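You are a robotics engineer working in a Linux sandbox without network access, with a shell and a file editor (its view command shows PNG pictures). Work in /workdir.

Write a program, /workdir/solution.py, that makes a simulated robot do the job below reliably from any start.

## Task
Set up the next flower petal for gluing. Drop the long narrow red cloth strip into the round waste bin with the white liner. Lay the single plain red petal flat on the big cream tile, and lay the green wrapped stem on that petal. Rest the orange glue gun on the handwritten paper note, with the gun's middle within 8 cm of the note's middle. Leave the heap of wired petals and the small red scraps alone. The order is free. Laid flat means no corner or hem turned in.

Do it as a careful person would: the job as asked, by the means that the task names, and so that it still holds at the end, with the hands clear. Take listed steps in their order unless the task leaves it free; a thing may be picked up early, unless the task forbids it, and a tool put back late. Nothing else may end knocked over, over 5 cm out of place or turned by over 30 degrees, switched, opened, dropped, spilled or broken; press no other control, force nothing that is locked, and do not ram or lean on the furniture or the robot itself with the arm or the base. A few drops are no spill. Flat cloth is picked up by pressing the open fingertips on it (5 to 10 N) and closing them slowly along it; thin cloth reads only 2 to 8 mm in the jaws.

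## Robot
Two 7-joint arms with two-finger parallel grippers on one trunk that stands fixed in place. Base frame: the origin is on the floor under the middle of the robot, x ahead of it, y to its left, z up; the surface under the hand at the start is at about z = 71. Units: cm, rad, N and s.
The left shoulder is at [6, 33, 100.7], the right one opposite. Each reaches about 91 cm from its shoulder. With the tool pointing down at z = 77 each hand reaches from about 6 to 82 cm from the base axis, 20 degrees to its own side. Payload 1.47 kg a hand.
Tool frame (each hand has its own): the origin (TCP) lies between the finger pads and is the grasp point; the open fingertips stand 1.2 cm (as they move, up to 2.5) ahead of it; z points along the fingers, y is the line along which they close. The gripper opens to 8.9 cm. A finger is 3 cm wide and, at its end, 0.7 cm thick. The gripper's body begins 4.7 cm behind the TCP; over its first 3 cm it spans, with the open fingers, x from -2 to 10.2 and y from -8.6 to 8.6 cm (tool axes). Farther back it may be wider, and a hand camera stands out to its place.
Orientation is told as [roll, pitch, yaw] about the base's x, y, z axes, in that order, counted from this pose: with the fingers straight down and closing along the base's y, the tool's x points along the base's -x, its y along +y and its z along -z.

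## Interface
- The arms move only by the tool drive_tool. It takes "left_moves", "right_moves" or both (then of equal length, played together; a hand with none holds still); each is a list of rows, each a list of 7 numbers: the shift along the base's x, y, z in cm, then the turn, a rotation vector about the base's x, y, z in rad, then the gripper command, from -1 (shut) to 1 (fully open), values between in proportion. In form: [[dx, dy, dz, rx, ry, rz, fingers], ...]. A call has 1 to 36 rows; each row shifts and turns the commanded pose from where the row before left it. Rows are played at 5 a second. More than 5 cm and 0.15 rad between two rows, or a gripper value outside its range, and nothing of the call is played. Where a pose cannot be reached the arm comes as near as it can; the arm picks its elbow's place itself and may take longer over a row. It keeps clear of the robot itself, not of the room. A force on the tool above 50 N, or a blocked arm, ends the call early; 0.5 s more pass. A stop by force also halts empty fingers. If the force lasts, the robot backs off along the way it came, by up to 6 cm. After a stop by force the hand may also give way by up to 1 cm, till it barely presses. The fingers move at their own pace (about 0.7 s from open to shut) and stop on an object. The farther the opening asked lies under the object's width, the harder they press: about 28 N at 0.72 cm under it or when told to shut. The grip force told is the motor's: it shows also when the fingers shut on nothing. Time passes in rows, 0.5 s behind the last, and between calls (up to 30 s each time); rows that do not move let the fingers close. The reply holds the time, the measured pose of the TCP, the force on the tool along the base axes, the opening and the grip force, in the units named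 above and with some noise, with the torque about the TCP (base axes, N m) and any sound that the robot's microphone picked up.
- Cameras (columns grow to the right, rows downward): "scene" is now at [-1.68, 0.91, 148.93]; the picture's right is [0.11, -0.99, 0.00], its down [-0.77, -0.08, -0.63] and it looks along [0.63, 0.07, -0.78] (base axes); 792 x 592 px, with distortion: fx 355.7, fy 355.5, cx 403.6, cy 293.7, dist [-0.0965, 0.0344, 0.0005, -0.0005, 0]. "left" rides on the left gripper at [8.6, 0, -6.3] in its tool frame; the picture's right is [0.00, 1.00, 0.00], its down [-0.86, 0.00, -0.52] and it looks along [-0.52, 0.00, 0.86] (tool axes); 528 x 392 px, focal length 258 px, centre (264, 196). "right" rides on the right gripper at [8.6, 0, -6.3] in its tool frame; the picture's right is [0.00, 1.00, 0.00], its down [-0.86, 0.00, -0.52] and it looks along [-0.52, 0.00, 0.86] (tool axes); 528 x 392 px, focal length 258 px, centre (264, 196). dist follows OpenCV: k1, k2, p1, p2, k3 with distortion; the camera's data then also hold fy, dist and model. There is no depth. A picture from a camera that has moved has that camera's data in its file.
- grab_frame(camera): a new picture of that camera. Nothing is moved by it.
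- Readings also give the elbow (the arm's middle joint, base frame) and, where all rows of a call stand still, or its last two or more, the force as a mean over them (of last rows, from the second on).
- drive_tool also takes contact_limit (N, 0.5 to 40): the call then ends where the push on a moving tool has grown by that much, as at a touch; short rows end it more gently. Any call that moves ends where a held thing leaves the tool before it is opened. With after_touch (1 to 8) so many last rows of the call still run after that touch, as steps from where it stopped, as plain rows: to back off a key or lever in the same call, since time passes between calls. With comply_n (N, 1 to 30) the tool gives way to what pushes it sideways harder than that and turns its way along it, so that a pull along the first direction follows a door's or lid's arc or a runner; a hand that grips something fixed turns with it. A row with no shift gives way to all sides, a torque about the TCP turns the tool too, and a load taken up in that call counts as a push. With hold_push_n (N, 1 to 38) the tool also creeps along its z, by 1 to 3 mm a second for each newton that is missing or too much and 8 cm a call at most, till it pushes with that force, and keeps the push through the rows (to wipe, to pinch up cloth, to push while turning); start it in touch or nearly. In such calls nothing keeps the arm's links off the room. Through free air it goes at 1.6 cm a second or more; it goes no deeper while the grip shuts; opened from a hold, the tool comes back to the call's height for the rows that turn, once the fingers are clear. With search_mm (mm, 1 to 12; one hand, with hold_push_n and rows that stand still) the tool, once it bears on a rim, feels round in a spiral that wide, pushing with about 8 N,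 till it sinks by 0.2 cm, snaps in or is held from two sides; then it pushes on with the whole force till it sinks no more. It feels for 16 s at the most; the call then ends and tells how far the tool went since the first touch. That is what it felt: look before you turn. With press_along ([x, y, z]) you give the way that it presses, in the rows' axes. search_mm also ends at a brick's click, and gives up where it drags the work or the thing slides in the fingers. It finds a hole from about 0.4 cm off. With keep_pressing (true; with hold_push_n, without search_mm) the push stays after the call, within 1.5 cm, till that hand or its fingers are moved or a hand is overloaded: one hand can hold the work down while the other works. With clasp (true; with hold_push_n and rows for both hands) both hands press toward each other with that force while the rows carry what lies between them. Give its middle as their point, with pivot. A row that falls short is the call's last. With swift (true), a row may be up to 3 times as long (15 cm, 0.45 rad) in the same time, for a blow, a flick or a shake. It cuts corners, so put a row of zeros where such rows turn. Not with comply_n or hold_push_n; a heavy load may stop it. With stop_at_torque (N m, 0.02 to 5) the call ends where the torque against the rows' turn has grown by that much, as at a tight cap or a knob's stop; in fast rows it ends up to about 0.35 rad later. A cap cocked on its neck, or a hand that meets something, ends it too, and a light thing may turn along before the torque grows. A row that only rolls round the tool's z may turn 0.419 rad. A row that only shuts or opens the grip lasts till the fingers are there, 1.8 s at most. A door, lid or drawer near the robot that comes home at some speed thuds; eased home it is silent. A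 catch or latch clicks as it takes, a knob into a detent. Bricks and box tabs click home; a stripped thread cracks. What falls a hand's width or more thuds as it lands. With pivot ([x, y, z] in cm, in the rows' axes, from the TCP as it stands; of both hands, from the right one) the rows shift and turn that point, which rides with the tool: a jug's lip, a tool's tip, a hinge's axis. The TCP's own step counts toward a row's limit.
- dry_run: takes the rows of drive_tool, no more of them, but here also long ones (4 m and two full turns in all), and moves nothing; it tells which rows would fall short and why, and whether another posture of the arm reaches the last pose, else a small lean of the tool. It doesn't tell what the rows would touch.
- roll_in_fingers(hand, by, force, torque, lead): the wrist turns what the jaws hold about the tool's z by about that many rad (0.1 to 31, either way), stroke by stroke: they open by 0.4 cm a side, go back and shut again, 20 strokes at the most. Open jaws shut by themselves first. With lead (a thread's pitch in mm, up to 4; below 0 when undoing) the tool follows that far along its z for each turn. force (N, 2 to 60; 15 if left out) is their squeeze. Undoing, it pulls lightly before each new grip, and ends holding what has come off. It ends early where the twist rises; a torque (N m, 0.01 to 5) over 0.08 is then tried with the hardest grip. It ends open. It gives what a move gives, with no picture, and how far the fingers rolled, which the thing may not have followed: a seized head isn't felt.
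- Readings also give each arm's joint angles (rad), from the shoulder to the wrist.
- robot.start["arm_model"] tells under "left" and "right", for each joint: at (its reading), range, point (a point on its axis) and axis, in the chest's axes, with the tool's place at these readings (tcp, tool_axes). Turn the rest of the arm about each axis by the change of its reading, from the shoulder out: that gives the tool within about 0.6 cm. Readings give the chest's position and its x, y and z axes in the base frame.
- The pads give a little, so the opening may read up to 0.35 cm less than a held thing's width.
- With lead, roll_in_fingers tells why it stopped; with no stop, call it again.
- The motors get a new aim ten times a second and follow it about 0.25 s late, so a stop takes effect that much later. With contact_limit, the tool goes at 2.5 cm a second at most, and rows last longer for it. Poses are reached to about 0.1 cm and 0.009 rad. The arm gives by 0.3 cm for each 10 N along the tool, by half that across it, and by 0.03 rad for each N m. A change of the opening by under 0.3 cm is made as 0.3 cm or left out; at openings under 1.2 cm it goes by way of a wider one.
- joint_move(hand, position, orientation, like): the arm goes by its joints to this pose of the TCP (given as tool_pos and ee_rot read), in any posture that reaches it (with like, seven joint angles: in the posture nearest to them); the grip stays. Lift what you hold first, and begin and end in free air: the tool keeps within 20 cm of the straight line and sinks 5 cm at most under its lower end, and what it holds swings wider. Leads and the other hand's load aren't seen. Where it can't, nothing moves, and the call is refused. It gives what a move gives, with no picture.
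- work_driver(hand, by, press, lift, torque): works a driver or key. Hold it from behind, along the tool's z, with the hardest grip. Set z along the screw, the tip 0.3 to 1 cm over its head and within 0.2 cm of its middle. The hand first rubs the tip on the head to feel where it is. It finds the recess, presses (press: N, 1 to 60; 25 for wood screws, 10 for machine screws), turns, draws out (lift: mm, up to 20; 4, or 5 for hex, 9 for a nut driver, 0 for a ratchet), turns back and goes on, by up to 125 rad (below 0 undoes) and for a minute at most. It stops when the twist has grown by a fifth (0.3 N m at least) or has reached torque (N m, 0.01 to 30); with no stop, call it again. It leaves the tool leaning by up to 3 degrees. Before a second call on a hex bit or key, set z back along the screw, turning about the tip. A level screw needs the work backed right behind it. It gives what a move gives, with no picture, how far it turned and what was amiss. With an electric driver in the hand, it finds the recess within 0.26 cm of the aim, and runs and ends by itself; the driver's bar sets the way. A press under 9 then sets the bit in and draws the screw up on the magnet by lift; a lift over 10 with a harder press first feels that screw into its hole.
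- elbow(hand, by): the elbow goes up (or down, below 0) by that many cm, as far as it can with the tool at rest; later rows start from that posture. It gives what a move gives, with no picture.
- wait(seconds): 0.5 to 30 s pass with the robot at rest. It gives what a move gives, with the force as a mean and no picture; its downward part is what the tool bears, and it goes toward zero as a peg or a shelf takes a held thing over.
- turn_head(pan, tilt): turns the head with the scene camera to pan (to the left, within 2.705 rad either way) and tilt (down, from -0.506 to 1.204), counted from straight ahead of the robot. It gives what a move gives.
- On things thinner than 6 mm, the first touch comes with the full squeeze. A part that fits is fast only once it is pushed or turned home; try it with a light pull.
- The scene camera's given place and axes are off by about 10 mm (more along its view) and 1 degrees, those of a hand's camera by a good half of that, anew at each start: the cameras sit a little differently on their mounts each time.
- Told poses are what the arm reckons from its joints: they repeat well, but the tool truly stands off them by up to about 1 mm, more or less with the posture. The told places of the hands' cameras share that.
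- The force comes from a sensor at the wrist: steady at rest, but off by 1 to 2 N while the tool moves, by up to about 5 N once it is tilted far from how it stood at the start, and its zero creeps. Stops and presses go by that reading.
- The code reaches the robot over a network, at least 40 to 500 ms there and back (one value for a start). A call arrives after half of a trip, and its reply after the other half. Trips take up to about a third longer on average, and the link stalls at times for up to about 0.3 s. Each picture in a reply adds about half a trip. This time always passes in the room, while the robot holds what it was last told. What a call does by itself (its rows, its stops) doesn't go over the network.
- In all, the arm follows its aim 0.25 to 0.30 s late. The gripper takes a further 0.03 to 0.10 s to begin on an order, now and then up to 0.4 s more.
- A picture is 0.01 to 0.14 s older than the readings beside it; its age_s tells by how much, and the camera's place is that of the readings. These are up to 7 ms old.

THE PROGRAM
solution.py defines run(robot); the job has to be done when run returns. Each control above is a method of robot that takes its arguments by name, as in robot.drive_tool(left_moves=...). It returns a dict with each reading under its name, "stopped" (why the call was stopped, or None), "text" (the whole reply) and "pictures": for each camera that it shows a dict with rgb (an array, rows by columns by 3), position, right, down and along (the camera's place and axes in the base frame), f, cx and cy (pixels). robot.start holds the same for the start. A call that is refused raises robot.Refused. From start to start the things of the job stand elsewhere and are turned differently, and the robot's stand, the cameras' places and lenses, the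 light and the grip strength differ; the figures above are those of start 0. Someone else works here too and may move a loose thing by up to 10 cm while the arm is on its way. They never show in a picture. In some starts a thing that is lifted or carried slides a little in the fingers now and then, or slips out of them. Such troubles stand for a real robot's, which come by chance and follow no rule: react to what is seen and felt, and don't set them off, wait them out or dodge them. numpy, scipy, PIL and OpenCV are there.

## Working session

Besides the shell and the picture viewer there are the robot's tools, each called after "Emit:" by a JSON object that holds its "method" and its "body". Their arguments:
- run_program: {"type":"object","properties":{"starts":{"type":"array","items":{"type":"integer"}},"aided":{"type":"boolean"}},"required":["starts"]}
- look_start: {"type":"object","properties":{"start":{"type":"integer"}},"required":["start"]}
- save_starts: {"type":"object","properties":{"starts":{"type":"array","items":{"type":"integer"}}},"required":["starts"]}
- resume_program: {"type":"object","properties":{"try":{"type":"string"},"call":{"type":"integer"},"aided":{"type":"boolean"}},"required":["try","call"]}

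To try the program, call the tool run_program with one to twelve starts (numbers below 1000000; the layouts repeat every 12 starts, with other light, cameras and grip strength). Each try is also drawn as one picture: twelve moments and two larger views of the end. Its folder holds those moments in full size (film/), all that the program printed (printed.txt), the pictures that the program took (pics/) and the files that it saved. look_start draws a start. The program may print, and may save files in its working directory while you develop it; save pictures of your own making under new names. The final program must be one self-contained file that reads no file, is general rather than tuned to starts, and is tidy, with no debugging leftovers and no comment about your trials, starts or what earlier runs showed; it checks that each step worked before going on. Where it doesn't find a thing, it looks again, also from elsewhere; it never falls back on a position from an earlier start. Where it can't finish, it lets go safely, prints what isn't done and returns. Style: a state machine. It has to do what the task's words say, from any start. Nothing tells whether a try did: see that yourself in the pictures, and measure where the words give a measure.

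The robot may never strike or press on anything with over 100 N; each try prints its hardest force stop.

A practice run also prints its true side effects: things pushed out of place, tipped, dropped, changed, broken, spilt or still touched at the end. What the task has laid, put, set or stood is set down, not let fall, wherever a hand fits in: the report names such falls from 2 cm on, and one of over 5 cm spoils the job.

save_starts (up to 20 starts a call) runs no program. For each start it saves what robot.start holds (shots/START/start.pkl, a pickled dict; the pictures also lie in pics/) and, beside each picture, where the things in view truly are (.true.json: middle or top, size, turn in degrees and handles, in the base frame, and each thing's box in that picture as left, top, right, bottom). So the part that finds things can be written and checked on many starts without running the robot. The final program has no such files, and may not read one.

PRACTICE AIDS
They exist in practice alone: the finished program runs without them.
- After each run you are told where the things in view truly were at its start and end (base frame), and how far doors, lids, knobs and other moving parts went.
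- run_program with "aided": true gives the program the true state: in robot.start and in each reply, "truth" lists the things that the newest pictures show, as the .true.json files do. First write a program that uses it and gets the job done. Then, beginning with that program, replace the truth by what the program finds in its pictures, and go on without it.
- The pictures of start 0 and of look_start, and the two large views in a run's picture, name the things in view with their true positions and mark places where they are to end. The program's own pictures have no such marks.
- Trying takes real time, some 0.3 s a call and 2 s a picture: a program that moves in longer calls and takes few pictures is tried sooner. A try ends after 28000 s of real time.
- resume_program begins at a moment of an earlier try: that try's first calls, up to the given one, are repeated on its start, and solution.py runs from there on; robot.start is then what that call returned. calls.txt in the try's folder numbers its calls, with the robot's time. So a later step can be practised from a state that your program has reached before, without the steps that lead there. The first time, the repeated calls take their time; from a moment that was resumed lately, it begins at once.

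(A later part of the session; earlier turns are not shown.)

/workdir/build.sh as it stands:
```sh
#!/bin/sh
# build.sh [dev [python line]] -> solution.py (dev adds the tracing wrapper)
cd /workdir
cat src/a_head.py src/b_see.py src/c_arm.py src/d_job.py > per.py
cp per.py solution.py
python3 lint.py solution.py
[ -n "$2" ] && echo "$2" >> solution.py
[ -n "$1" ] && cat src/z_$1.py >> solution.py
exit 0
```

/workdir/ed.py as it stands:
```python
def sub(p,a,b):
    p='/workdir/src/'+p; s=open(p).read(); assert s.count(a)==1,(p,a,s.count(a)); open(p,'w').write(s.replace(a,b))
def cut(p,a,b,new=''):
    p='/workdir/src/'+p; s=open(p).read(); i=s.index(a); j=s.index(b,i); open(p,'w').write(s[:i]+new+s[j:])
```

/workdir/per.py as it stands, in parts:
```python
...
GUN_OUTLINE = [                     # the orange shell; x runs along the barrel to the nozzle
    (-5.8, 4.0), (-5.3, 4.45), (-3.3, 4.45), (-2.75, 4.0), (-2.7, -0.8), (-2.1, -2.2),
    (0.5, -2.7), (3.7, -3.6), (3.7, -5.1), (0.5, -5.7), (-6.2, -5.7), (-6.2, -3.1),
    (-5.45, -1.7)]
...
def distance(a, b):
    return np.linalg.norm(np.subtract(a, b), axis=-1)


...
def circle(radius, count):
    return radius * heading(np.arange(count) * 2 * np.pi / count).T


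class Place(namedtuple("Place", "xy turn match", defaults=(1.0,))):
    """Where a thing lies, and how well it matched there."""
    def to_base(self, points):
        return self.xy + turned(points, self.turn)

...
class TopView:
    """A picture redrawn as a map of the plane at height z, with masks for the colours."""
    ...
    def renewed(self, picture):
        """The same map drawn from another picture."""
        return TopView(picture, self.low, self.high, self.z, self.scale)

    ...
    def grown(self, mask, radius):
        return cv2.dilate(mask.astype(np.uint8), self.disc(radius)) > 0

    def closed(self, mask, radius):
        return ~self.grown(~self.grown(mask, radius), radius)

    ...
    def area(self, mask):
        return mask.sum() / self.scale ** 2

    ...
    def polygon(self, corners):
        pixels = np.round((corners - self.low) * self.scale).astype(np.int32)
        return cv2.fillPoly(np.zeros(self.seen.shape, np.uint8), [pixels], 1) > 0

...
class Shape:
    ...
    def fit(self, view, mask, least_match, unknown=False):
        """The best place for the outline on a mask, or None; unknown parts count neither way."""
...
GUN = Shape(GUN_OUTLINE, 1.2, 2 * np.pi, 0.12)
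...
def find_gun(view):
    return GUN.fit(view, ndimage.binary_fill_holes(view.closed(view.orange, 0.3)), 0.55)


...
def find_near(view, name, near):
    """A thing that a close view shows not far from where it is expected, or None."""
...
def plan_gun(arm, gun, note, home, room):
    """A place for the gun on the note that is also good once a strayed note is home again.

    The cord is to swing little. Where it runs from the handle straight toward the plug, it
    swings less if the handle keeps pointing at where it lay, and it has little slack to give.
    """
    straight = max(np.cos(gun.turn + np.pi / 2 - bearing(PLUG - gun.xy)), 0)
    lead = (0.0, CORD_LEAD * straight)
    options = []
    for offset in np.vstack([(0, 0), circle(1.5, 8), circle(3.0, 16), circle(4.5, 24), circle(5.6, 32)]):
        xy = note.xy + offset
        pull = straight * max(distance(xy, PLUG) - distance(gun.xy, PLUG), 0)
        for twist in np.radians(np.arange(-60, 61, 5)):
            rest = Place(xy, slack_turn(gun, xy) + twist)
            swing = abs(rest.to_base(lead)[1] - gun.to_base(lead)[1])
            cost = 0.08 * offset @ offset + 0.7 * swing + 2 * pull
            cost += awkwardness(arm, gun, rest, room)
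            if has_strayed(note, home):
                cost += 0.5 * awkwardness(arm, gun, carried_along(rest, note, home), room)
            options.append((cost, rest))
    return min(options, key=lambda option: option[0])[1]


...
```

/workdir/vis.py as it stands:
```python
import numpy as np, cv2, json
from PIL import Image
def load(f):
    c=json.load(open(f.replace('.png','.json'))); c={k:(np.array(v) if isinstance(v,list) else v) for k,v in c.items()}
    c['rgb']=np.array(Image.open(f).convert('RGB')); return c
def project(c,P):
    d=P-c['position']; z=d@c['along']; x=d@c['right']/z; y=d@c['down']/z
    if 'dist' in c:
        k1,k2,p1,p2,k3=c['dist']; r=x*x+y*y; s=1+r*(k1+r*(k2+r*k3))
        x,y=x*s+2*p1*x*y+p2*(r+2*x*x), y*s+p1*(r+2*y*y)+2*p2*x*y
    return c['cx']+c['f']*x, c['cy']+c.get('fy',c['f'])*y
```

View /workdir/tmp/m.png

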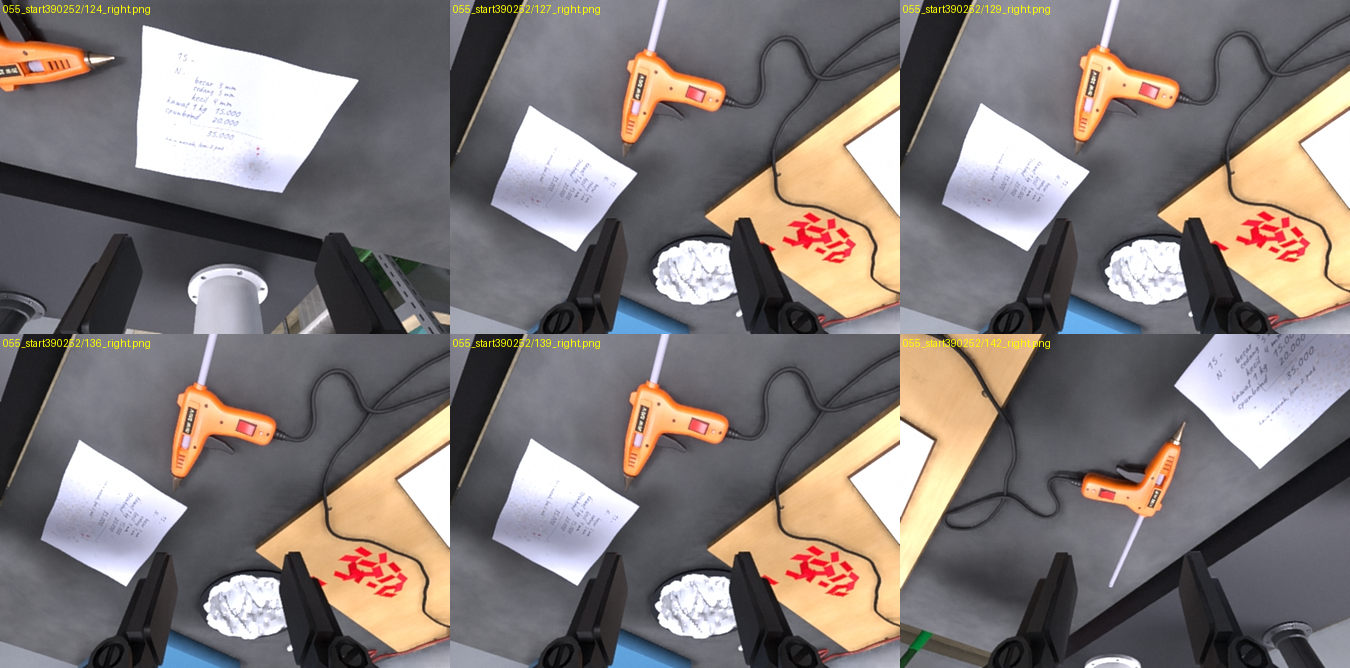

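```bash
cd /workdir && sed -n '/^class TopView/,/^def find_gun/p' src/b_see.py | sed -n 1,150p
```

```text
class TopView:
    """A picture redrawn as a map of the plane at height z, with masks for the colours."""

    def __init__(self, picture, low, high, z, scale):
        self.picture, self.low, self.high, self.z, self.scale = picture, low, high, z, scale
        x, y = np.meshgrid(*(np.arange(a, b, 1 / scale) for a, b in zip(low, high)))
        self.grid = np.dstack([x, y])
        maps = [m.astype(np.float32) for m in project(picture, np.dstack([x, y, z + 0 * x]))]
        visible = picture.get("visible", np.ones(picture["rgb"].shape[:2], np.float32))
        self.seen = cv2.remap(visible, *maps, cv2.INTER_LINEAR) > 0.99
        self.rgb = cv2.remap(white_balanced(picture["rgb"]), *maps, cv2.INTER_LINEAR,
                             borderMode=cv2.BORDER_REPLICATE)
        r, g, b = np.moveaxis(self.rgb + 4, 2, 0)
        least, most = self.rgb.min(axis=2) + 4, self.rgb.max(axis=2) + 4
        white = np.percentile(least[self.seen], 98) if self.seen.any() else 255
        hue = (g - b) / np.maximum(r - b, 1)    # 0 for red, 1 for yellow
        self.red = self.seen & (g < 0.55 * r) & (hue < 0.14) & (r > 50)
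        self.reddish = self.seen & (g < 0.72 * r) & (hue < 0.14) & (r > 50)     # thin or blurred
        self.orange = self.seen & (b < 0.66 * r) & (hue > 0.18) & (hue < 0.48) & (r > 80)
        self.green = self.seen & (g > 0.97 * r) & (g < 1.35 * r) & (b < 0.85 * g) & (g > 35)
        self.coloured = self.seen & (least < 0.76 * most)
        self.pale = self.seen & ~self.coloured & (least > 0.58 * white)
        blend = self.coloured & ~self.red & self.grown(self.red, 0.8)
        self.green |= blend & self.grown(self.green, 0.6)       # red bleeds into its neighbours

    def renewed(self, picture):
        """The same map drawn from another picture."""
        return TopView(picture, self.low, self.high, self.z, self.scale)

    def raised(self, height):
        """The same picture drawn as a map of a higher plane."""
        return TopView(self.picture, self.low, self.high, self.z + height, self.scale)

    def disc(self, radius):
        size = 2 * int(round(radius * self.scale)) + 1
        return cv2.getStructuringElement(cv2.MORPH_ELLIPSE, (size, size))

    def grown(self, mask, radius):
        return cv2.dilate(mask.astype(np.uint8), self.disc(radius)) > 0

    def closed(self, mask, radius):
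        return ~self.grown(~self.grown(mask, radius), radius)

    def opened(self, mask, radius):
        return ~self.closed(~mask, radius)

    def area(self, mask):
        return mask.sum() / self.scale ** 2

    def depth_in(self, mask):
        """How far each point lies inside a mask."""
        return cv2.distanceTransform(mask.astype(np.uint8), cv2.DIST_L2, 5) / self.scale

    def polygon(self, corners):
        pixels = np.round((corners - self.low) * self.scale).astype(np.int32)
        return cv2.fillPoly(np.zeros(self.seen.shape, np.uint8), [pixels], 1) > 0

    def sample(self, layer, points):
        """The values of a layer of this map at points of the base frame."""
        pixels = (np.asarray(points) - self.low) * self.scale
        return ndimage.map_coordinates(np.asarray(layer, np.float32),
                                       [pixels[..., 1], pixels[..., 0]], order=1)

    def cord(self, brightest=0.75):
        """Thin grey lines that are darker than what lies on both sides of them."""
        grey = cv2.GaussianBlur(self.rgb.max(axis=2), (0, 0), 0.12 * self.scale)
        beside = cv2.morphologyEx(grey, cv2.MORPH_CLOSE, self.disc(0.8))
        return self.seen & (grey + 3 < brightest * beside)


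class Shape:
    """An outline that is sought as a band of one colour with other colours around it."""

    SEARCH_SCALE = 4

    def __init__(self, outline, band, period, step):
        self.outline = np.array(outline, float)
        self.turns = np.arange(0, period - 1e-6, step)
        self.radius = int(np.ceil(distance(self.outline, 0).max() + band))
        axis = np.arange(-self.radius, self.radius, 0.25) + 0.125
        points = np.dstack(np.meshgrid(axis, axis)).reshape(-1, 2)
        contour = self.outline.astype(np.float32)
        depth = np.array([cv2.pointPolygonTest(contour, tuple(p), True) for p in points])
        near = np.abs(depth) < band
        inside = depth[near] > 0
        self.points = points[near]
        self.weights = np.where(inside, 0.5 / inside.sum(), -0.5 / (~inside).sum())

    def kernel(self, turn):
        half = self.radius * self.SEARCH_SCALE
        pixels = np.round(turned(self.points, turn) * self.SEARCH_SCALE).astype(int) + half
        kernel = np.zeros((2 * half + 1, 2 * half + 1), np.float32)
        np.add.at(kernel, (pixels[:, 1], pixels[:, 0]), self.weights)
        return kernel

    def search(self, view, evidence):
        """The best [x, y, turn] on a coarse grid."""
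        stride = view.scale // self.SEARCH_SCALE
        coarse = evidence[::stride, ::stride]
        found = []
        for turn in self.turns:
            scores = cv2.filter2D(coarse, -1, self.kernel(turn), borderType=cv2.BORDER_CONSTANT)
            _, score, _, pixel = cv2.minMaxLoc(scores)
            found.append((score, *(view.low + np.array(pixel) / self.SEARCH_SCALE), turn))
        return np.array(max(found)[1:])

    def fit(self, view, mask, least_match, unknown=False):
        """The best place for the outline on a mask, or None; unknown parts count neither way."""
        known = view.seen & ~np.asarray(unknown)
        sharp = np.float32(known * (2.0 * mask - 1))
        soft = cv2.GaussianBlur(sharp, (0, 0), 0.2 * view.scale)

        def points_at(pose):
            return pose[:2] + turned(self.points, pose[2])

        first = self.search(view, soft)
        simplex = first + np.vstack([np.zeros(3), np.diag([0.4, 0.4, 0.04])])
        pose = optimize.minimize(lambda p: -self.weights @ view.sample(soft, points_at(p)), first,
                                 method="Nelder-Mead",
                                 options={"initial_simplex": simplex, "xatol": 0.003}).x
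        known_share = np.abs(self.weights) @ view.sample(known, points_at(pose))
        match = self.weights @ view.sample(sharp, points_at(pose)) / max(known_share, 0.4)
        return Place(pose[:2], wrapped(pose[2]), match) if match >= least_match else None


GUN = Shape(GUN_OUTLINE, 1.2, 2 * np.pi, 0.12)
PETAL = Shape(PETAL_OUTLINE, 1.2, 2 * np.pi, 0.15)
STEM = Shape(rectangle(STEM_LENGTH, STEM_WIDTH), 1.0, np.pi, 0.07)
NOTE = Shape(rectangle(*NOTE_SIZE), 1.8, np.pi, 0.1)
TILE = Shape(rectangle(TILE_SIDE, TILE_SIDE), 3.5, np.pi / 2, 0.08)
LINER = Shape(circle(LINER_RADIUS, 24), 2.5, 0.1, 0.1)

Patch = namedtuple("Patch", "mask points area length breadth width")


def patches(view, mask):
    """The patches of a mask that are more than specks, bridged where a cord might cross them."""
    labels, count = ndimage.label(view.grown(mask, 0.5))
    for label in range(1, count + 1):
        own = mask & (labels == label)
        if view.area(own) > 2:
            points = view.grid[own]
            breadth, length = sorted(cv2.minAreaRect(points.astype(np.float32))[1])
            width = 2 * view.depth_in(view.closed(own, 0.5)).max()
            yield Patch(own, points, view.area(own), length, breadth, width)


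def find_gun(view):
```

```bash
cd /workdir && cat > t_or.py <<'E'
from per import *
from vis import load
from PIL import Image
P='runs/055_start390252/pics/'
ims=[]
for f in ('127','129','136','139','142'):
    xy=np.array([36.1,-5.3]); v=TopView(load(P+f+'_right.png'),xy-23,xy+23,73.6,8)
    m=ndimage.binary_fill_holes(v.closed(v.orange,0.3))
    print(f,GUN.fit(v,m,0.0), v.area(m))
    a=np.clip(v.rgb,0,255).astype('u1').copy(); b=a.copy(); b[v.orange]=(0,255,0)
    ims.append(np.vstack([a[100:270,100:270],b[100:270,100:270]]))
Image.fromarray(np.hstack(ims)).resize((1275,510)).save('tmp/m.png')
E
python3 t_or.py
```

```text
127 Place(xy=array([36.57818787, -5.4887623 ]), turn=np.float64(-1.1289078861791726), match=np.float64(0.9105709621088877)) 55.71875
129 Place(xy=array([36.57041513, -5.50688504]), turn=np.float64(-1.1303265869401145), match=np.float64(0.9168984182654205)) 55.140625
136 Place(xy=array([36.5746083 , -5.49437056]), turn=np.float64(-1.1283236852970582), match=np.float64(0.9101427217660321)) 54.734375
139 Place(xy=array([36.57387677, -5.51337429]), turn=np.float64(-1.1289425822979737), match=np.float64(0.912351047885841)) 55.265625
142 Place(xy=array([36.05422143, -5.17847955]), turn=np.float64(-1.1310781767752154), match=np.float64(0.8480895806027466)) 58.546875
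```

View /workdir/tmp/m.png

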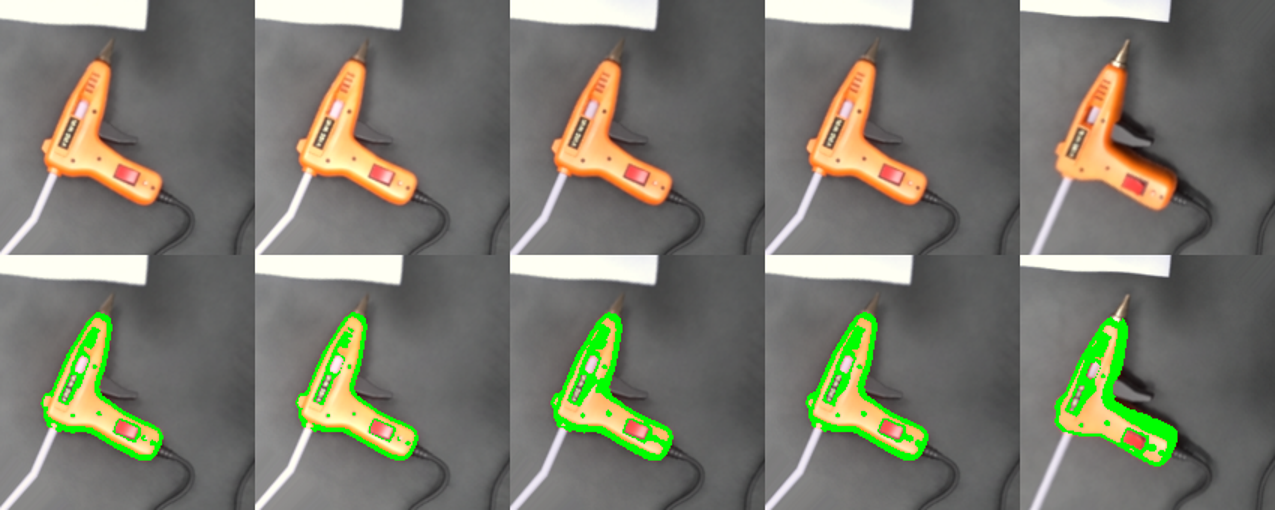

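```bash
cd /workdir; grep -n "def white_balanced" -A14 src/b_see.py; grep -n "def changed_share" -A16 src/b_see.py; grep -n "orange" src/*.py | cut -c1-150; cat > t_or1.py <<'E'
from per import *
from vis import load
p=load('runs/055_start390252/pics/129_right.png'); xy=np.array([36.1,-5.3]); v=TopView(p,xy-40,xy+40,73.6,8)
g=Place(np.array([36.57,-5.5]),-1.13)
def st(m,n):
    r,gg,b=np.moveaxis(v.rgb[m]+4,1,0); h=(gg-b)/np.maximum(r-b,1)
    print(n,m.sum(),'r',np.percentile(r,[5,50,95]).round(),'b/r',np.percentile(b/r,[5,50,95]).round(2),'hue',np.percentile(h,[5,50,95]).round(2))
poly=v.polygon(g.to_base(GUN_OUTLINE))
st(poly&v.orange,'orange'); st(poly&~v.orange&v.coloured&~v.red,'rest coloured'); st(poly&~v.coloured,'grey')
st(v.seen&v.coloured&~v.grown(poly,2)&~v.grown(v.red,1)&(v.rgb[...,0]>v.rgb[...,2]),'wood')
print(p['rgb'].max(), (p['rgb'][...,0]>=250).mean())
E
python3 t_or1.py
```

```text
18:def white_balanced(rgb):
19-    """The picture smoothed a little, and with its greyish parts made truly grey."""
20-    image = cv2.GaussianBlur(np.asarray(rgb, np.float32), (0, 0), 0.6)
21-    sample = image[::3, ::3].reshape(-1, 3)
22-    top = sample.max(axis=1)
23-    greyish = sample[(top > 40) & (top < 245) & (sample.min(axis=1) > 0.75 * top)]
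24-    if len(greyish) > 200:
25-        image /= np.median(greyish / greyish.mean(axis=1, keepdims=True), axis=0)
26-    return image
27-
28-
29-class TopView:
30-    """A picture redrawn as a map of the plane at height z, with masks for the colours."""
31-
32-    def __init__(self, picture, low, high, z, scale):
239:def changed_share(before, after, colour, middle):
240-    """The share of a coloured thing near a point that is not where it was."""
241-    common = before.seen & after.seen & (distance(before.grid, middle) < 11)
242-    if colour != "green":
243-        common &= ~after.grown(after.green, 0.8)
244-    old, new = getattr(before, colour), getattr(after, colour)
245-    changed = (old & ~after.grown(new, 0.9)) | (new & ~before.grown(old, 0.9))
246-    return before.area(changed & common) / max(before.area(old & common), 4.0)
247-
248-
249-def petal_fault(view, petal):
250-    """What is amiss with the way the petal lies on the tile, or None."""
251-    outline = view.polygon(petal.to_base(PETAL.outline))
252-    free = view.seen & ~view.grown(view.green, 1.0)
253-    if view.area(free & ~view.red & (view.depth_in(outline) > 0.8)) > 1.5:
254-        return "the petal does not lie flat"
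255-    outside = view.depth_in(~(outline | view.red & view.grown(outline, 1.0)))
src/a_head.py:49:GUN_OUTLINE = [                     # the orange shell; x runs along the barrel to the nozzle
src/b_see.py:47:        self.orange = self.seen & (b < 0.66 * r) & (hue > 0.18) & (hue < 0.48) & (r > 80)
src/b_see.py:177:    return GUN.fit(view, ndimage.binary_fill_holes(view.closed(view.orange, 0.3)), 0.55)
src/b_see.py:195:    return NOTE.fit(view, paper, 0.58, unknown=view.grown(view.orange, 0.8))
src/b_see.py:236:               for patch in patches(view, lines & ~view.grown(view.orange, 1.8)))
src/d_job.py:167:    others = view.cord() | view.red | view.green | view.opened(view.orange, 0.4)
src/d_job.py:622:        blocked = behind & overview.coloured & ~overview.grown(overview.orange, 2) | overview.green
src/d_job.py:656:        self.confirm(arm, "gun", "orange", grip, view)
orange 972 r [132. 235. 261.] b/r [0.17 0.39 0.61] hue [0.24 0.38 0.47]
rest coloured 2137 r [241. 264. 265.] b/r [0.3  0.52 0.73] hue [0.37 0.61 0.83]
grey 170 r [112. 238. 265.] b/r [0.76 0.82 0.94] hue [-0.4   0.1   0.87]
wood 25725 r [106. 264. 265.] b/r [0.52 0.57 0.68] hue [0.52 0.59 0.84]
255 0.20896625695732837
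```

```bash
cd /workdir && python3 - <<'E'
from ed import sub
sub('b_see.py','''        self.green = self.seen & (g > 0.97''','''        glare = self.seen & (b < 0.76 * r) & (hue > 0.4) & (r > 225)            # orange, bleached
        self.orange |= glare & self.closed(self.orange, 2.0)
        self.green = self.seen & (g > 0.97''')
sub('d_job.py','''    for offset in np.vstack([(0, 0), circle(1.5, 8), circle(3.0, 16), circle(4.5, 24), circle(5.6, 32)]):
''','''    rings = [circle(radius, count) for radius, count in ((1.5, 8), (3, 16), (4.5, 24), (5.6, 32))]
    for offset in np.vstack([(0, 0), *rings]):
''')
E
./build.sh; cat > t_or2.py <<'E'
import sys,glob,importlib.util,numpy as np
from multiprocessing import Pool
import per as new
from vis import load
sp=importlib.util.spec_from_file_location('old','tmp/v5.py'); old=importlib.util.module_from_spec(sp); sp.loader.exec_module(old)
def one(f):
    p=load(f); pos,al=np.array(p['position']),np.array(p['along'])
    if al[2]>-0.3: return None
    scene='scene' in f
    c=(pos+al*(73.6-pos[2])/al[2])[:2]
    args=(*new.BENCH_CORNERS,72.0,4) if scene else (c-23,c+23,73.6,8)
    out=[]
    for gain in (1.0,1.2,1.45):
        q={**p,'rgb':np.clip(p['rgb']*gain,0,255).astype('u1')}
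        out.append([m.find_gun(m.TopView(q,*args)) for m in (old,new)])
    return f,[[None if g is None else (*g.xy,g.turn,g.match) for g in o] for o in out]
if __name__=='__main__':
    fs=[]
    for run in sorted(glob.glob('runs/04[67]_*')+glob.glob('runs/038_*')+glob.glob('runs/055_*')):
        r=sorted(glob.glob(run+'/pics/*_right.png')); r=r[:6] if '055' in run else r[-6:]
        s=sorted(glob.glob(run+'/pics/*_scene.png')); fs+=r+s[1:2]+s[-1:]
    with Pool() as P: R=[r for r in P.map(one,fs) if r]
    for kind in ('right','scene'):
      K=[(f,o) for f,o in R if kind in f and (o[0][0] or o[0][1])]
      print(kind,len(K),'of',sum(kind in f for f,_ in R))
      for i,gain in enumerate((1.0,1.2,1.45)):
        for j,n in enumerate(('old','new')):
            ref=lambda o:o[0][0] or o[0][1]
            ok=[(np.hypot(o[i][j][0]-ref(o)[0],o[i][j][1]-ref(o)[1]),o[i][j][3]) for f,o in K if o[i][j]]
            d,m=np.array(ok).T
            print(' ',gain,n,'found',len(ok),'shift p50/p95/max',np.percentile(d,[50,95,100]).round(2),'match min/p5/p50',np.percentile(m,[0,5,50]).round(2))
      print('  only new:',[f for f,o in K if not o[0][0]][:5],' only old:',[f for f,o in K if not o[0][1]][:5])
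E
nproc; time python3 t_or2.py
```

```text
unused local contour in __init__
unused globals []
unused methods []
long lines []
2
right 157 of 168
  1.0 old found 155 shift p50/p95/max [0. 0. 0.] match min/p5/p50 [0.56 0.72 0.89]
  1.0 new found 157 shift p50/p95/max [0.   0.   0.24] match min/p5/p50 [0.63 0.71 0.89]
  1.2 old found 145 shift p50/p95/max [0.01 0.08 0.55] match min/p5/p50 [0.64 0.71 0.88]
  1.2 new found 157 shift p50/p95/max [0.01 0.08 0.55] match min/p5/p50 [0.64 0.71 0.88]
  1.45 old found 110 shift p50/p95/max [0.03 0.27 0.49] match min/p5/p50 [0.56 0.61 0.86]
  1.45 new found 156 shift p50/p95/max [0.02 0.12 0.64] match min/p5/p50 [0.66 0.73 0.87]
  only new: ['runs/038_start834879/pics/131_right.png', 'runs/047_start471783/pics/131_right.png']  only old: []
scene 56 of 56
  1.0 old found 56 shift p50/p95/max [0. 0. 0.] match min/p5/p50 [0.63 0.67 0.77]
  1.0 new found 56 shift p50/p95/max [0. 0. 0.] match min/p5/p50 [0.63 0.67 0.77]
  1.2 old found 56 shift p50/p95/max [0.03 0.28 0.71] match min/p5/p50 [0.59 0.62 0.73]
  1.2 new found 56 shift p50/p95/max [0.03 0.28 0.71] match min/p5/p50 [0.59 0.62 0.73]
  1.45 old found 55 shift p50/p95/max [0.06 0.57 0.93] match min/p5/p50 [0.57 0.59 0.7 ]
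  1.45 new found 56 shift p50/p95/max [0.06 0.57 0.93] match min/p5/p50 [0.57 0.6  0.71]
  only new: []  only old: []
real	5m5.609s
user	9m1.175s
sys	0m5.297s
```

```bash
cd /workdir; cat > t_or3.py <<'E'
import sys,glob,numpy as np
from multiprocessing import Pool
from per import *
from vis import load
from collections import defaultdict
GAINS=((0.65,)*3,(1.25,)*3,(1.08,1,0.92),(0.92,1,1.08))
def one(f):
    p=load(f); pos,al=np.array(p['position']),np.array(p['along'])
    if al[2]>-0.3 or pos[2]<86: return []
    c=(pos+al*(72-pos[2])/al[2])[:2]
    names=('bin','note') if 'right' in f else ('petal','stem')
    v=TopView(p,c-23,c+23,72.0,8); out=[]
    for n in names:
        ref=find_near(v,n,c)
        if not ref or ref.match<0.72: continue
        res=[]
        for g in GAINS:
            q={**p,'rgb':np.clip(p['rgb']*np.array(g),0,255).astype('u1')}
            r=find_near(v.renewed(q),n,c); res.append(None if r is None else float(distance(r.xy,ref.xy)))
        out.append((n,f,res))
    return out
if __name__=='__main__':
    fs=[f for run in sorted(glob.glob('runs/047_*')) for f in sorted(glob.glob(run+'/pics/*t.png'))[2:]]
    with Pool() as P: R=sum(P.map(one,fs),[])
    for n in ('bin','note','petal','stem'):
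        K=[(f,r) for m,f,r in R if m==n]; print(n,len(K))
        for i,g in enumerate(GAINS):
            d=[r[i] for f,r in K if r[i] is not None]
            print('  ',g,'found',len(d),'shift p95/max',np.percentile(d,[95,100]).round(2),[f[9:] for f,r in K if r[i] is None][:2])
E
time timeout 560 python3 t_or3.py
```

```text
bin 43
   (0.65, 0.65, 0.65) found 43 shift p95/max [0.04 0.07] []
   (1.25, 1.25, 1.25) found 43 shift p95/max [0.55 0.74] []
   (1.08, 1, 0.92) found 43 shift p95/max [0.05 0.26] []
   (0.92, 1, 1.08) found 43 shift p95/max [0.07 0.35] []
note 24
   (0.65, 0.65, 0.65) found 24 shift p95/max [0.04 0.05] []
   (1.25, 1.25, 1.25) found 24 shift p95/max [0.14 0.18] []
   (1.08, 1, 0.92) found 24 shift p95/max [0.01 0.05] []
   (0.92, 1, 1.08) found 24 shift p95/max [0.04 0.08] []
petal 49
   (0.65, 0.65, 0.65) found 49 shift p95/max [0.01 0.02] []
   (1.25, 1.25, 1.25) found 49 shift p95/max [0.02 0.05] []
   (1.08, 1, 0.92) found 49 shift p95/max [0.01 0.11] []
   (0.92, 1, 1.08) found 49 shift p95/max [0.   0.02] []
stem 25
   (0.65, 0.65, 0.65) found 25 shift p95/max [0.12 1.39] []
   (1.25, 1.25, 1.25) found 25 shift p95/max [1.36 1.87] []
   (1.08, 1, 0.92) found 24 shift p95/max [0.11 1.38] ['start386047/pics/118_left.png']
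   (0.92, 1, 1.08) found 25 shift p95/max [0.02 2.92] []
real	2m14.077s
user	3m21.047s
sys	0m6.201s
```

```bash
cd /workdir && ./build.sh && cp solution.py tmp/v6.py && diff tmp/v5.py tmp/v6.py; python3 -c "import ast;ast.parse(open('solution.py').read())"; grep -n "open(\|truth\|_SKIP\|json\|pickle" solution.py; python3 -c "
import random
random.seed(4242)
print([12*random.randrange(1000,83000)+l for l in range(12)])"
```

```text
unused local contour in __init__
unused globals []
unused methods []
long lines []
162a163,164
>         glare = self.seen & (b < 0.76 * r) & (hue > 0.4) & (r > 225)            # orange, bleached
>         self.orange |= glare & self.closed(self.orange, 2.0)
688c690,691
<     for offset in np.vstack([(0, 0), circle(1.5, 8), circle(3.0, 16), circle(4.5, 24)]):
---
>     rings = [circle(radius, count) for radius, count in ((1.5, 8), (3, 16), (4.5, 24), (5.6, 32))]
>     for offset in np.vstack([(0, 0), *rings]):
[665820, 219229, 56750, 981807, 625828, 608033, 516870, 444715, 302840, 822885, 788446, 49655]
```

Emit:
{"method": "run_program", "body": {"starts": [665820,219229,56750,981807,625828,608033,516870,444715,302840,822885,788446,49655], "aided": false}}

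```text
start 665820: the program ran to its end; ended at 264 s after 120 calls; force stops 0; side effects: none; picture: runs/056_start665820/film.png
truly, at the start (base frame, cm): cloth strip middle [69.1, 18.3, 72.9], its own corners [[77.2, 21.2, 72.9], [60.6, 16.8, 72.8], [61.0, 15.4, 72.7], [77.6, 19.7, 72.8]], 100% lying open; waste bin middle [61.2, -24.2, 61.8], turned -90.0 degrees; plain petal middle [30.9, 35.0, 71.2], its own corners [[24.2, 39.7, 71.0], [21.7, 32.0, 71.0], [35.8, 28.3, 71.0], [38.0, 39.8, 71.0]], 100% lying open; work tile top [73.8, 27.0, 72.7], turned -90.0 degrees; wrapped flower stem middle [35.2, 15.1, 72.0], turned 149.0 degrees; hot glue gun middle [36.1, -5.3, 72.3], turned -66.0 degrees; handwritten note middle [31.0, -25.0, 71.0], its own corners [[22.5, -15.5, 71.0], [24.4, -34.5, 71.0], [39.7, -35.6, 71.0], [37.7, -14.5, 71.0]], 100% lying open; glue gun switch middle [35.5, -0.9, 73.7], turned to 12.0 degrees (shut -12.0, open 12.0); glue gun trigger middle [34.5, -4.6, 72.3], turned to -0.0 degrees (shut 0.0, open 22.0); cloth offcut middle [62.2, -4.2, 72.1], its own corners [[61.1, -5.8, 72.0], [63.4, -4.2, 72.1], [63.3, -2.7, 72.0], [61.0, -4.3, 72.0]], 100% lying open; cloth offcut middle [62.5, -2.1, 72.1], its own corners [[61.0, -2.9, 72.0], [63.8, -2.5, 72.1], [63.9, -1.2, 72.0], [61.1, -1.7, 72.0]], 100% lying open; cloth offcut middle [62.9, -10.9, 72.1], its own corners [[61.1, -11.6, 72.0], [64.6, -11.2, 72.0], [64.7, -10.1, 72.0], [61.2, -10.5, 72.0]], 100% lying open; cloth offcut middle [64.3, -5.1, 72.1], its own corners [[63.1, -5.3, 72.1], [65.6, -6.5, 72.2], [65.5, -4.9, 72.2], [63.0, -3.7, 72.0]], 100% lying open; cloth offcut middle [64.3, -7.4, 72.1], its own corners [[63.7, -8.3, 72.0], [65.9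, -7.5, 72.1], [65.0, -6.5, 72.1], [62.8, -7.3, 72.0]], 100% lying open; glue gun cord middle [62.0, 5.4, 72.8]; cloth offcut middle [65.2, -3.0, 72.1], its own corners [[64.0, -4.3, 72.0], [66.7, -3.0, 72.0], [66.4, -1.7, 72.0], [63.7, -3.0, 72.0]], 100% lying open
truly, at the end (base frame, cm): cloth strip middle [61.6, -23.4, 52.7], its own corners [[66.8, -28.5, 51.8], [54.3, -22.7, 51.8], [54.2, -23.0, 53.3], [66.9, -28.5, 53.3]], 46% lying open; waste bin middle [61.2, -24.2, 61.8], turned -90.0 degrees; plain petal middle [68.1, 33.3, 72.9], its own corners [[61.7, 38.3, 72.7], [58.8, 30.8, 72.7], [72.8, 26.3, 72.9], [75.5, 37.7, 73.0]], 100% lying open; work tile top [73.8, 27.0, 72.7], turned -90.0 degrees; wrapped flower stem middle [68.4, 32.3, 73.8], turned 177.0 degrees; hot glue gun middle [36.0, -22.8, 72.3], turned -58.0 degrees; handwritten note middle [31.0, -25.0, 71.0], its own corners [[22.4, -15.5, 71.0], [24.5, -34.5, 71.0], [39.8, -35.5, 71.0], [37.7, -14.5, 71.0]], 100% lying open; glue gun trigger middle [34.3, -22.3, 72.4], turned to -0.0 degrees (shut 0.0, open 22.0); glue gun switch middle [34.7, -18.5, 73.7], turned to 12.0 degrees (shut -12.0, open 12.0); stem wire middle [60.3, 48.2, 72.1], turned -4.0 degrees; stem wire middle [60.0, 49.1, 72.1], turned -5.0 degrees; stem wire middle [60.3, 48.8, 72.1], turned -5.0 degrees; stem wire middle [59.0, 50.6, 72.1], turned -7.0 degrees; stem wire middle [58.9, 50.9, 72.1], turned -7.0 degrees; stem wire middle [61.1, 47.9, 72.1], turned -4.0 degrees; stem wire middle [60.0, 50.0, 72.1], turned -6.0 degrees
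truly, parts that move: glue gun switch turns from -12 (shut) to 12 (open) degrees: 12 at the start, 12 to 12 on the way, 12 at the end; glue gun trigger turns from 0 (shut) to 22 (open) degrees: -0 at the start, -0 to -0 on the way, -0 at the end; glue stick in the gun slides from 0 (shut) to 90 (open) mm: 0 at the start, 0 to 0 on the way, 0 at the end
Done: drop the strip into the bin
Done: lay the petal flat on the tile
Done: lay the stem on the petal
Done: rest the glue gun on the note

start 219229: the program ran to its end; ended at 268 s after 120 calls; force stops 0; side effects: none; picture: runs/056_start219229/film.png
truly, at the start (base frame, cm): cloth strip middle [69.1, 13.3, 72.9], its own corners [[77.2, 16.2, 72.9], [60.6, 11.8, 72.8], [61.0, 10.4, 72.7], [77.6, 14.7, 72.8]], 100% lying open; waste bin middle [61.2, -29.2, 61.8], turned -90.0 degrees; plain petal middle [30.9, 30.0, 71.2], its own corners [[24.2, 34.7, 71.0], [21.7, 27.0, 71.0], [35.8, 23.3, 71.0], [38.0, 34.8, 71.0]], 100% lying open; work tile top [73.8, 22.0, 72.7], turned -90.0 degrees; wrapped flower stem middle [27.6, 11.8, 72.0], turned -63.0 degrees; hot glue gun middle [33.3, -18.0, 72.3], turned 149.0 degrees; handwritten note middle [31.2, -30.4, 71.0], its own corners [[22.2, -21.3, 71.0], [25.0, -40.2, 71.0], [40.3, -40.6, 71.0], [37.4, -19.6, 71.0]], 100% lying open; glue gun cord middle [54.0, -9.4, 73.1]; glue gun switch middle [36.4, -21.2, 73.7], turned to 12.0 degrees (shut -12.0, open 12.0); glue stick in the gun middle [47.6, -21.4, 72.5], slid to -0.0 (shut 0.0, open 9.0); glue gun trigger middle [35.1, -17.6, 72.4], turned to -0.0 degrees (shut 0.0, open 22.0); cloth offcut middle [62.2, -9.2, 72.1], its own corners [[61.1, -10.8, 72.0], [63.4, -9.2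, 72.1], [63.3, -7.7, 72.0], [61.0, -9.3, 72.0]], 100% lying open; cloth offcut middle [62.5, -7.1, 72.1], its own corners [[61.0, -7.9, 72.0], [63.8, -7.5, 72.1], [63.9, -6.2, 72.0], [61.1, -6.7, 72.0]], 100% lying open; cloth offcut middle [62.9, -15.9, 72.1], its own corners [[61.1, -16.6, 72.0], [64.6, -16.2, 72.0], [64.7, -15.1, 72.0], [61.2, -15.5, 72.0]], 100% lying open; cloth offcut middle [64.3, -12.4, 72.1], its own corners [[63.7, -13.3, 72.0], [65.9, -12.5, 72.1], [65.0, -11.5, 72.1], [62.8, -12.3, 72.0]], 100% lying open; cloth offcut middle [64.3, -10.1, 72.1], its own corners [[63.1, -10.3, 72.1], [65.6, -11.5, 72.2], [65.5, -9.9, 72.2], [63.0, -8.7, 72.0]], 100% lying open
truly, at the end (base frame, cm): cloth strip middle [62.4, -26.5, 52.6], its own corners [[67.7, -31.6, 51.8], [55.1, -26.1, 51.8], [54.9, -26.2, 53.3], [67.8, -31.6, 53.3]], 45% lying open; waste bin middle [61.2, -29.2, 61.8], turned -90.0 degrees; plain petal middle [67.9, 28.0, 72.9], its own corners [[61.5, 33.0, 72.7], [58.6, 25.5, 72.7], [72.5, 21.1, 73.3], [75.2, 32.4, 73.2]], 100% lying open; work tile top [73.8, 22.0, 72.7], turned -90.0 degrees; wrapped flower stem middle [68.2, 28.2, 73.8], turned -3.0 degrees; hot glue gun middle [28.9, -26.6, 72.3], turned 144.0 degrees; handwritten note middle [31.2, -30.4, 71.0], its own corners [[22.3, -21.2, 71.0], [25.0, -40.2, 71.0], [40.3, -40.6, 71.0], [37.4, -19.6, 71.0]], 100% lying open; glue stick in the gun middle [42.8, -31.3, 72.4], slid to 0.0 (shut 0.0, open 9.0); glue gun switch middle [31.7, -30.1, 73.7], turned to 12.0 degrees (shut -12.0, open 12.0); glue gun trigger middle [30.6, -26.4, 72.4], turned to -0.0 degrees (shut 0.0, open 22.0); stem wire middle [59.0, 45.6, 72.1], turned -7.0 degrees; stem wire middle [58.9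, 45.9, 72.1], turned -7.0 degrees; stem wire middle [60.0, 44.1, 72.1], turned -5.0 degrees; stem wire middle [60.3, 43.2, 72.1], turned -4.0 degrees; stem wire middle [59.2, 46.2, 72.1], turned -7.0 degrees; stem wire middle [60.3, 43.8, 72.1], turned -5.0 degrees
truly, parts that move: glue gun switch turns from -12 (shut) to 12 (open) degrees: 12 at the start, 12 to 12 on the way, 12 at the end; glue stick in the gun slides from 0 (shut) to 90 (open) mm: -0 at the start, -0 to -0 on the way, 0 at the end; glue gun trigger turns from 0 (shut) to 22 (open) degrees: -0 at the start, -0 to -0 on the way, -0 at the end
Done: drop the strip into the bin
Done: lay the petal flat on the tile
Done: lay the stem on the petal
Done: rest the glue gun on the note

start 56750: the program ran to its end; ended at 296 s after 124 calls; force stops 0; side effects: none; picture: runs/056_start56750/film.png
truly, at the start (base frame, cm): cloth strip middle [74.1, 18.2, 72.9], its own corners [[82.2, 21.2, 72.9], [65.6, 16.8, 72.8], [66.0, 15.4, 72.7], [82.6, 19.7, 72.8]], 100% lying open; waste bin middle [66.2, -24.2, 61.8], turned -90.0 degrees; plain petal middle [35.9, 35.0, 71.2], its own corners [[29.2, 39.7, 71.0], [26.7, 32.0, 71.0], [40.8, 28.3, 71.0], [43.0, 39.8, 71.0]], 100% lying open; work tile top [78.8, 27.0, 72.7], turned -90.0 degrees; wrapped flower stem middle [35.0, 19.0, 72.0], turned 0.0 degrees; hot glue gun middle [45.5, 4.6, 72.3], turned 71.0 degrees; handwritten note middle [36.0, -25.0, 71.0], its own corners [[27.5, -15.5, 71.0], [29.5, -34.5, 71.0], [44.7, -35.6, 71.0], [42.7, -14.5, 71.0]], 100% lying open; glue gun switch middle [43.0, 0.9, 73.7], turned to 12.0 degrees (shut -12.0, open 12.0); glue stick in the gun middle [45.0, -10.1, 72.3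], slid to 0.0 (shut 0.0, open 9.0); glue gun trigger middle [46.2, 3.0, 72.3], turned to -0.0 degrees (shut 0.0, open 22.0); glue gun cord middle [61.0, -6.2, 72.8]; cloth offcut middle [67.2, -4.2, 72.1], its own corners [[66.1, -5.8, 72.0], [68.4, -4.2, 72.1], [68.3, -2.7, 72.0], [66.0, -4.3, 72.0]], 100% lying open
truly, at the end (base frame, cm): cloth strip middle [67.3, -19.9, 52.6], its own corners [[73.1, -24.5, 51.8], [60.4, -20.4, 51.8], [60.3, -20.7, 53.3], [72.9, -24.6, 53.3]], 46% lying open; waste bin middle [66.2, -24.2, 61.8], turned -90.0 degrees; plain petal middle [70.7, 33.3, 72.9], its own corners [[62.7, 31.7, 72.7], [66.5, 24.6, 72.7], [79.0, 32.4, 72.8], [72.1, 41.8, 73.1]], 100% lying open; work tile top [78.8, 27.0, 72.7], turned -90.0 degrees; wrapped flower stem middle [72.0, 32.8, 73.8], turned 46.0 degrees; hot glue gun middle [36.1, -20.5, 72.3], turned 104.0 degrees; handwritten note middle [36.9, -25.2, 71.0], its own corners [[28.0, -16.0, 71.0], [30.7, -35.0, 71.0], [46.0, -35.4, 71.0], [43.1, -14.5, 71.0]], 100% lying open; glue stick in the gun middle [43.8, -33.0, 72.4], slid to 0.0 (shut 0.0, open 9.0); glue gun switch middle [36.0, -25.0, 73.7], turned to 12.0 degrees (shut -12.0, open 12.0); glue gun trigger middle [37.6, -21.5, 72.4], turned to -0.0 degrees (shut 0.0, open 22.0); stem wire middle [64.0, 50.6, 72.1], turned -7.0 degrees; stem wire middle [65.3, 48.2, 72.1], turned -4.0 degrees; stem wire middle [63.9, 50.9, 72.1], turned -7.0 degrees; stem wire middle [65.0, 49.1, 72.1], turned -5.0 degrees; stem wire middle [65.3, 48.8, 72.1], turned -5.0 degrees; stem wire middle [64.2, 51.2, 72.1], turned -7.0 degrees
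truly, parts that move: glue gun switch turns from -12 (shut) to 12 (open) degrees: 12 at the start, 12 to 12 on the way, 12 at the end; glue stick in the gun slides from 0 (shut) to 90 (open) mm: 0 at the start, 0 to 0 on the way, 0 at the end; glue gun trigger turns from 0 (shut) to 22 (open) degrees: -0 at the start, -0 to -0 on the way, -0 at the end
Done: drop the strip into the bin
Done: lay the petal flat on the tile
Done: lay the stem on the petal
Done: rest the glue gun on the note

start 981807: the program ran to its end; ended at 349 s after 148 calls; force stops 0; side effects: none; picture: runs/056_start981807/film.png
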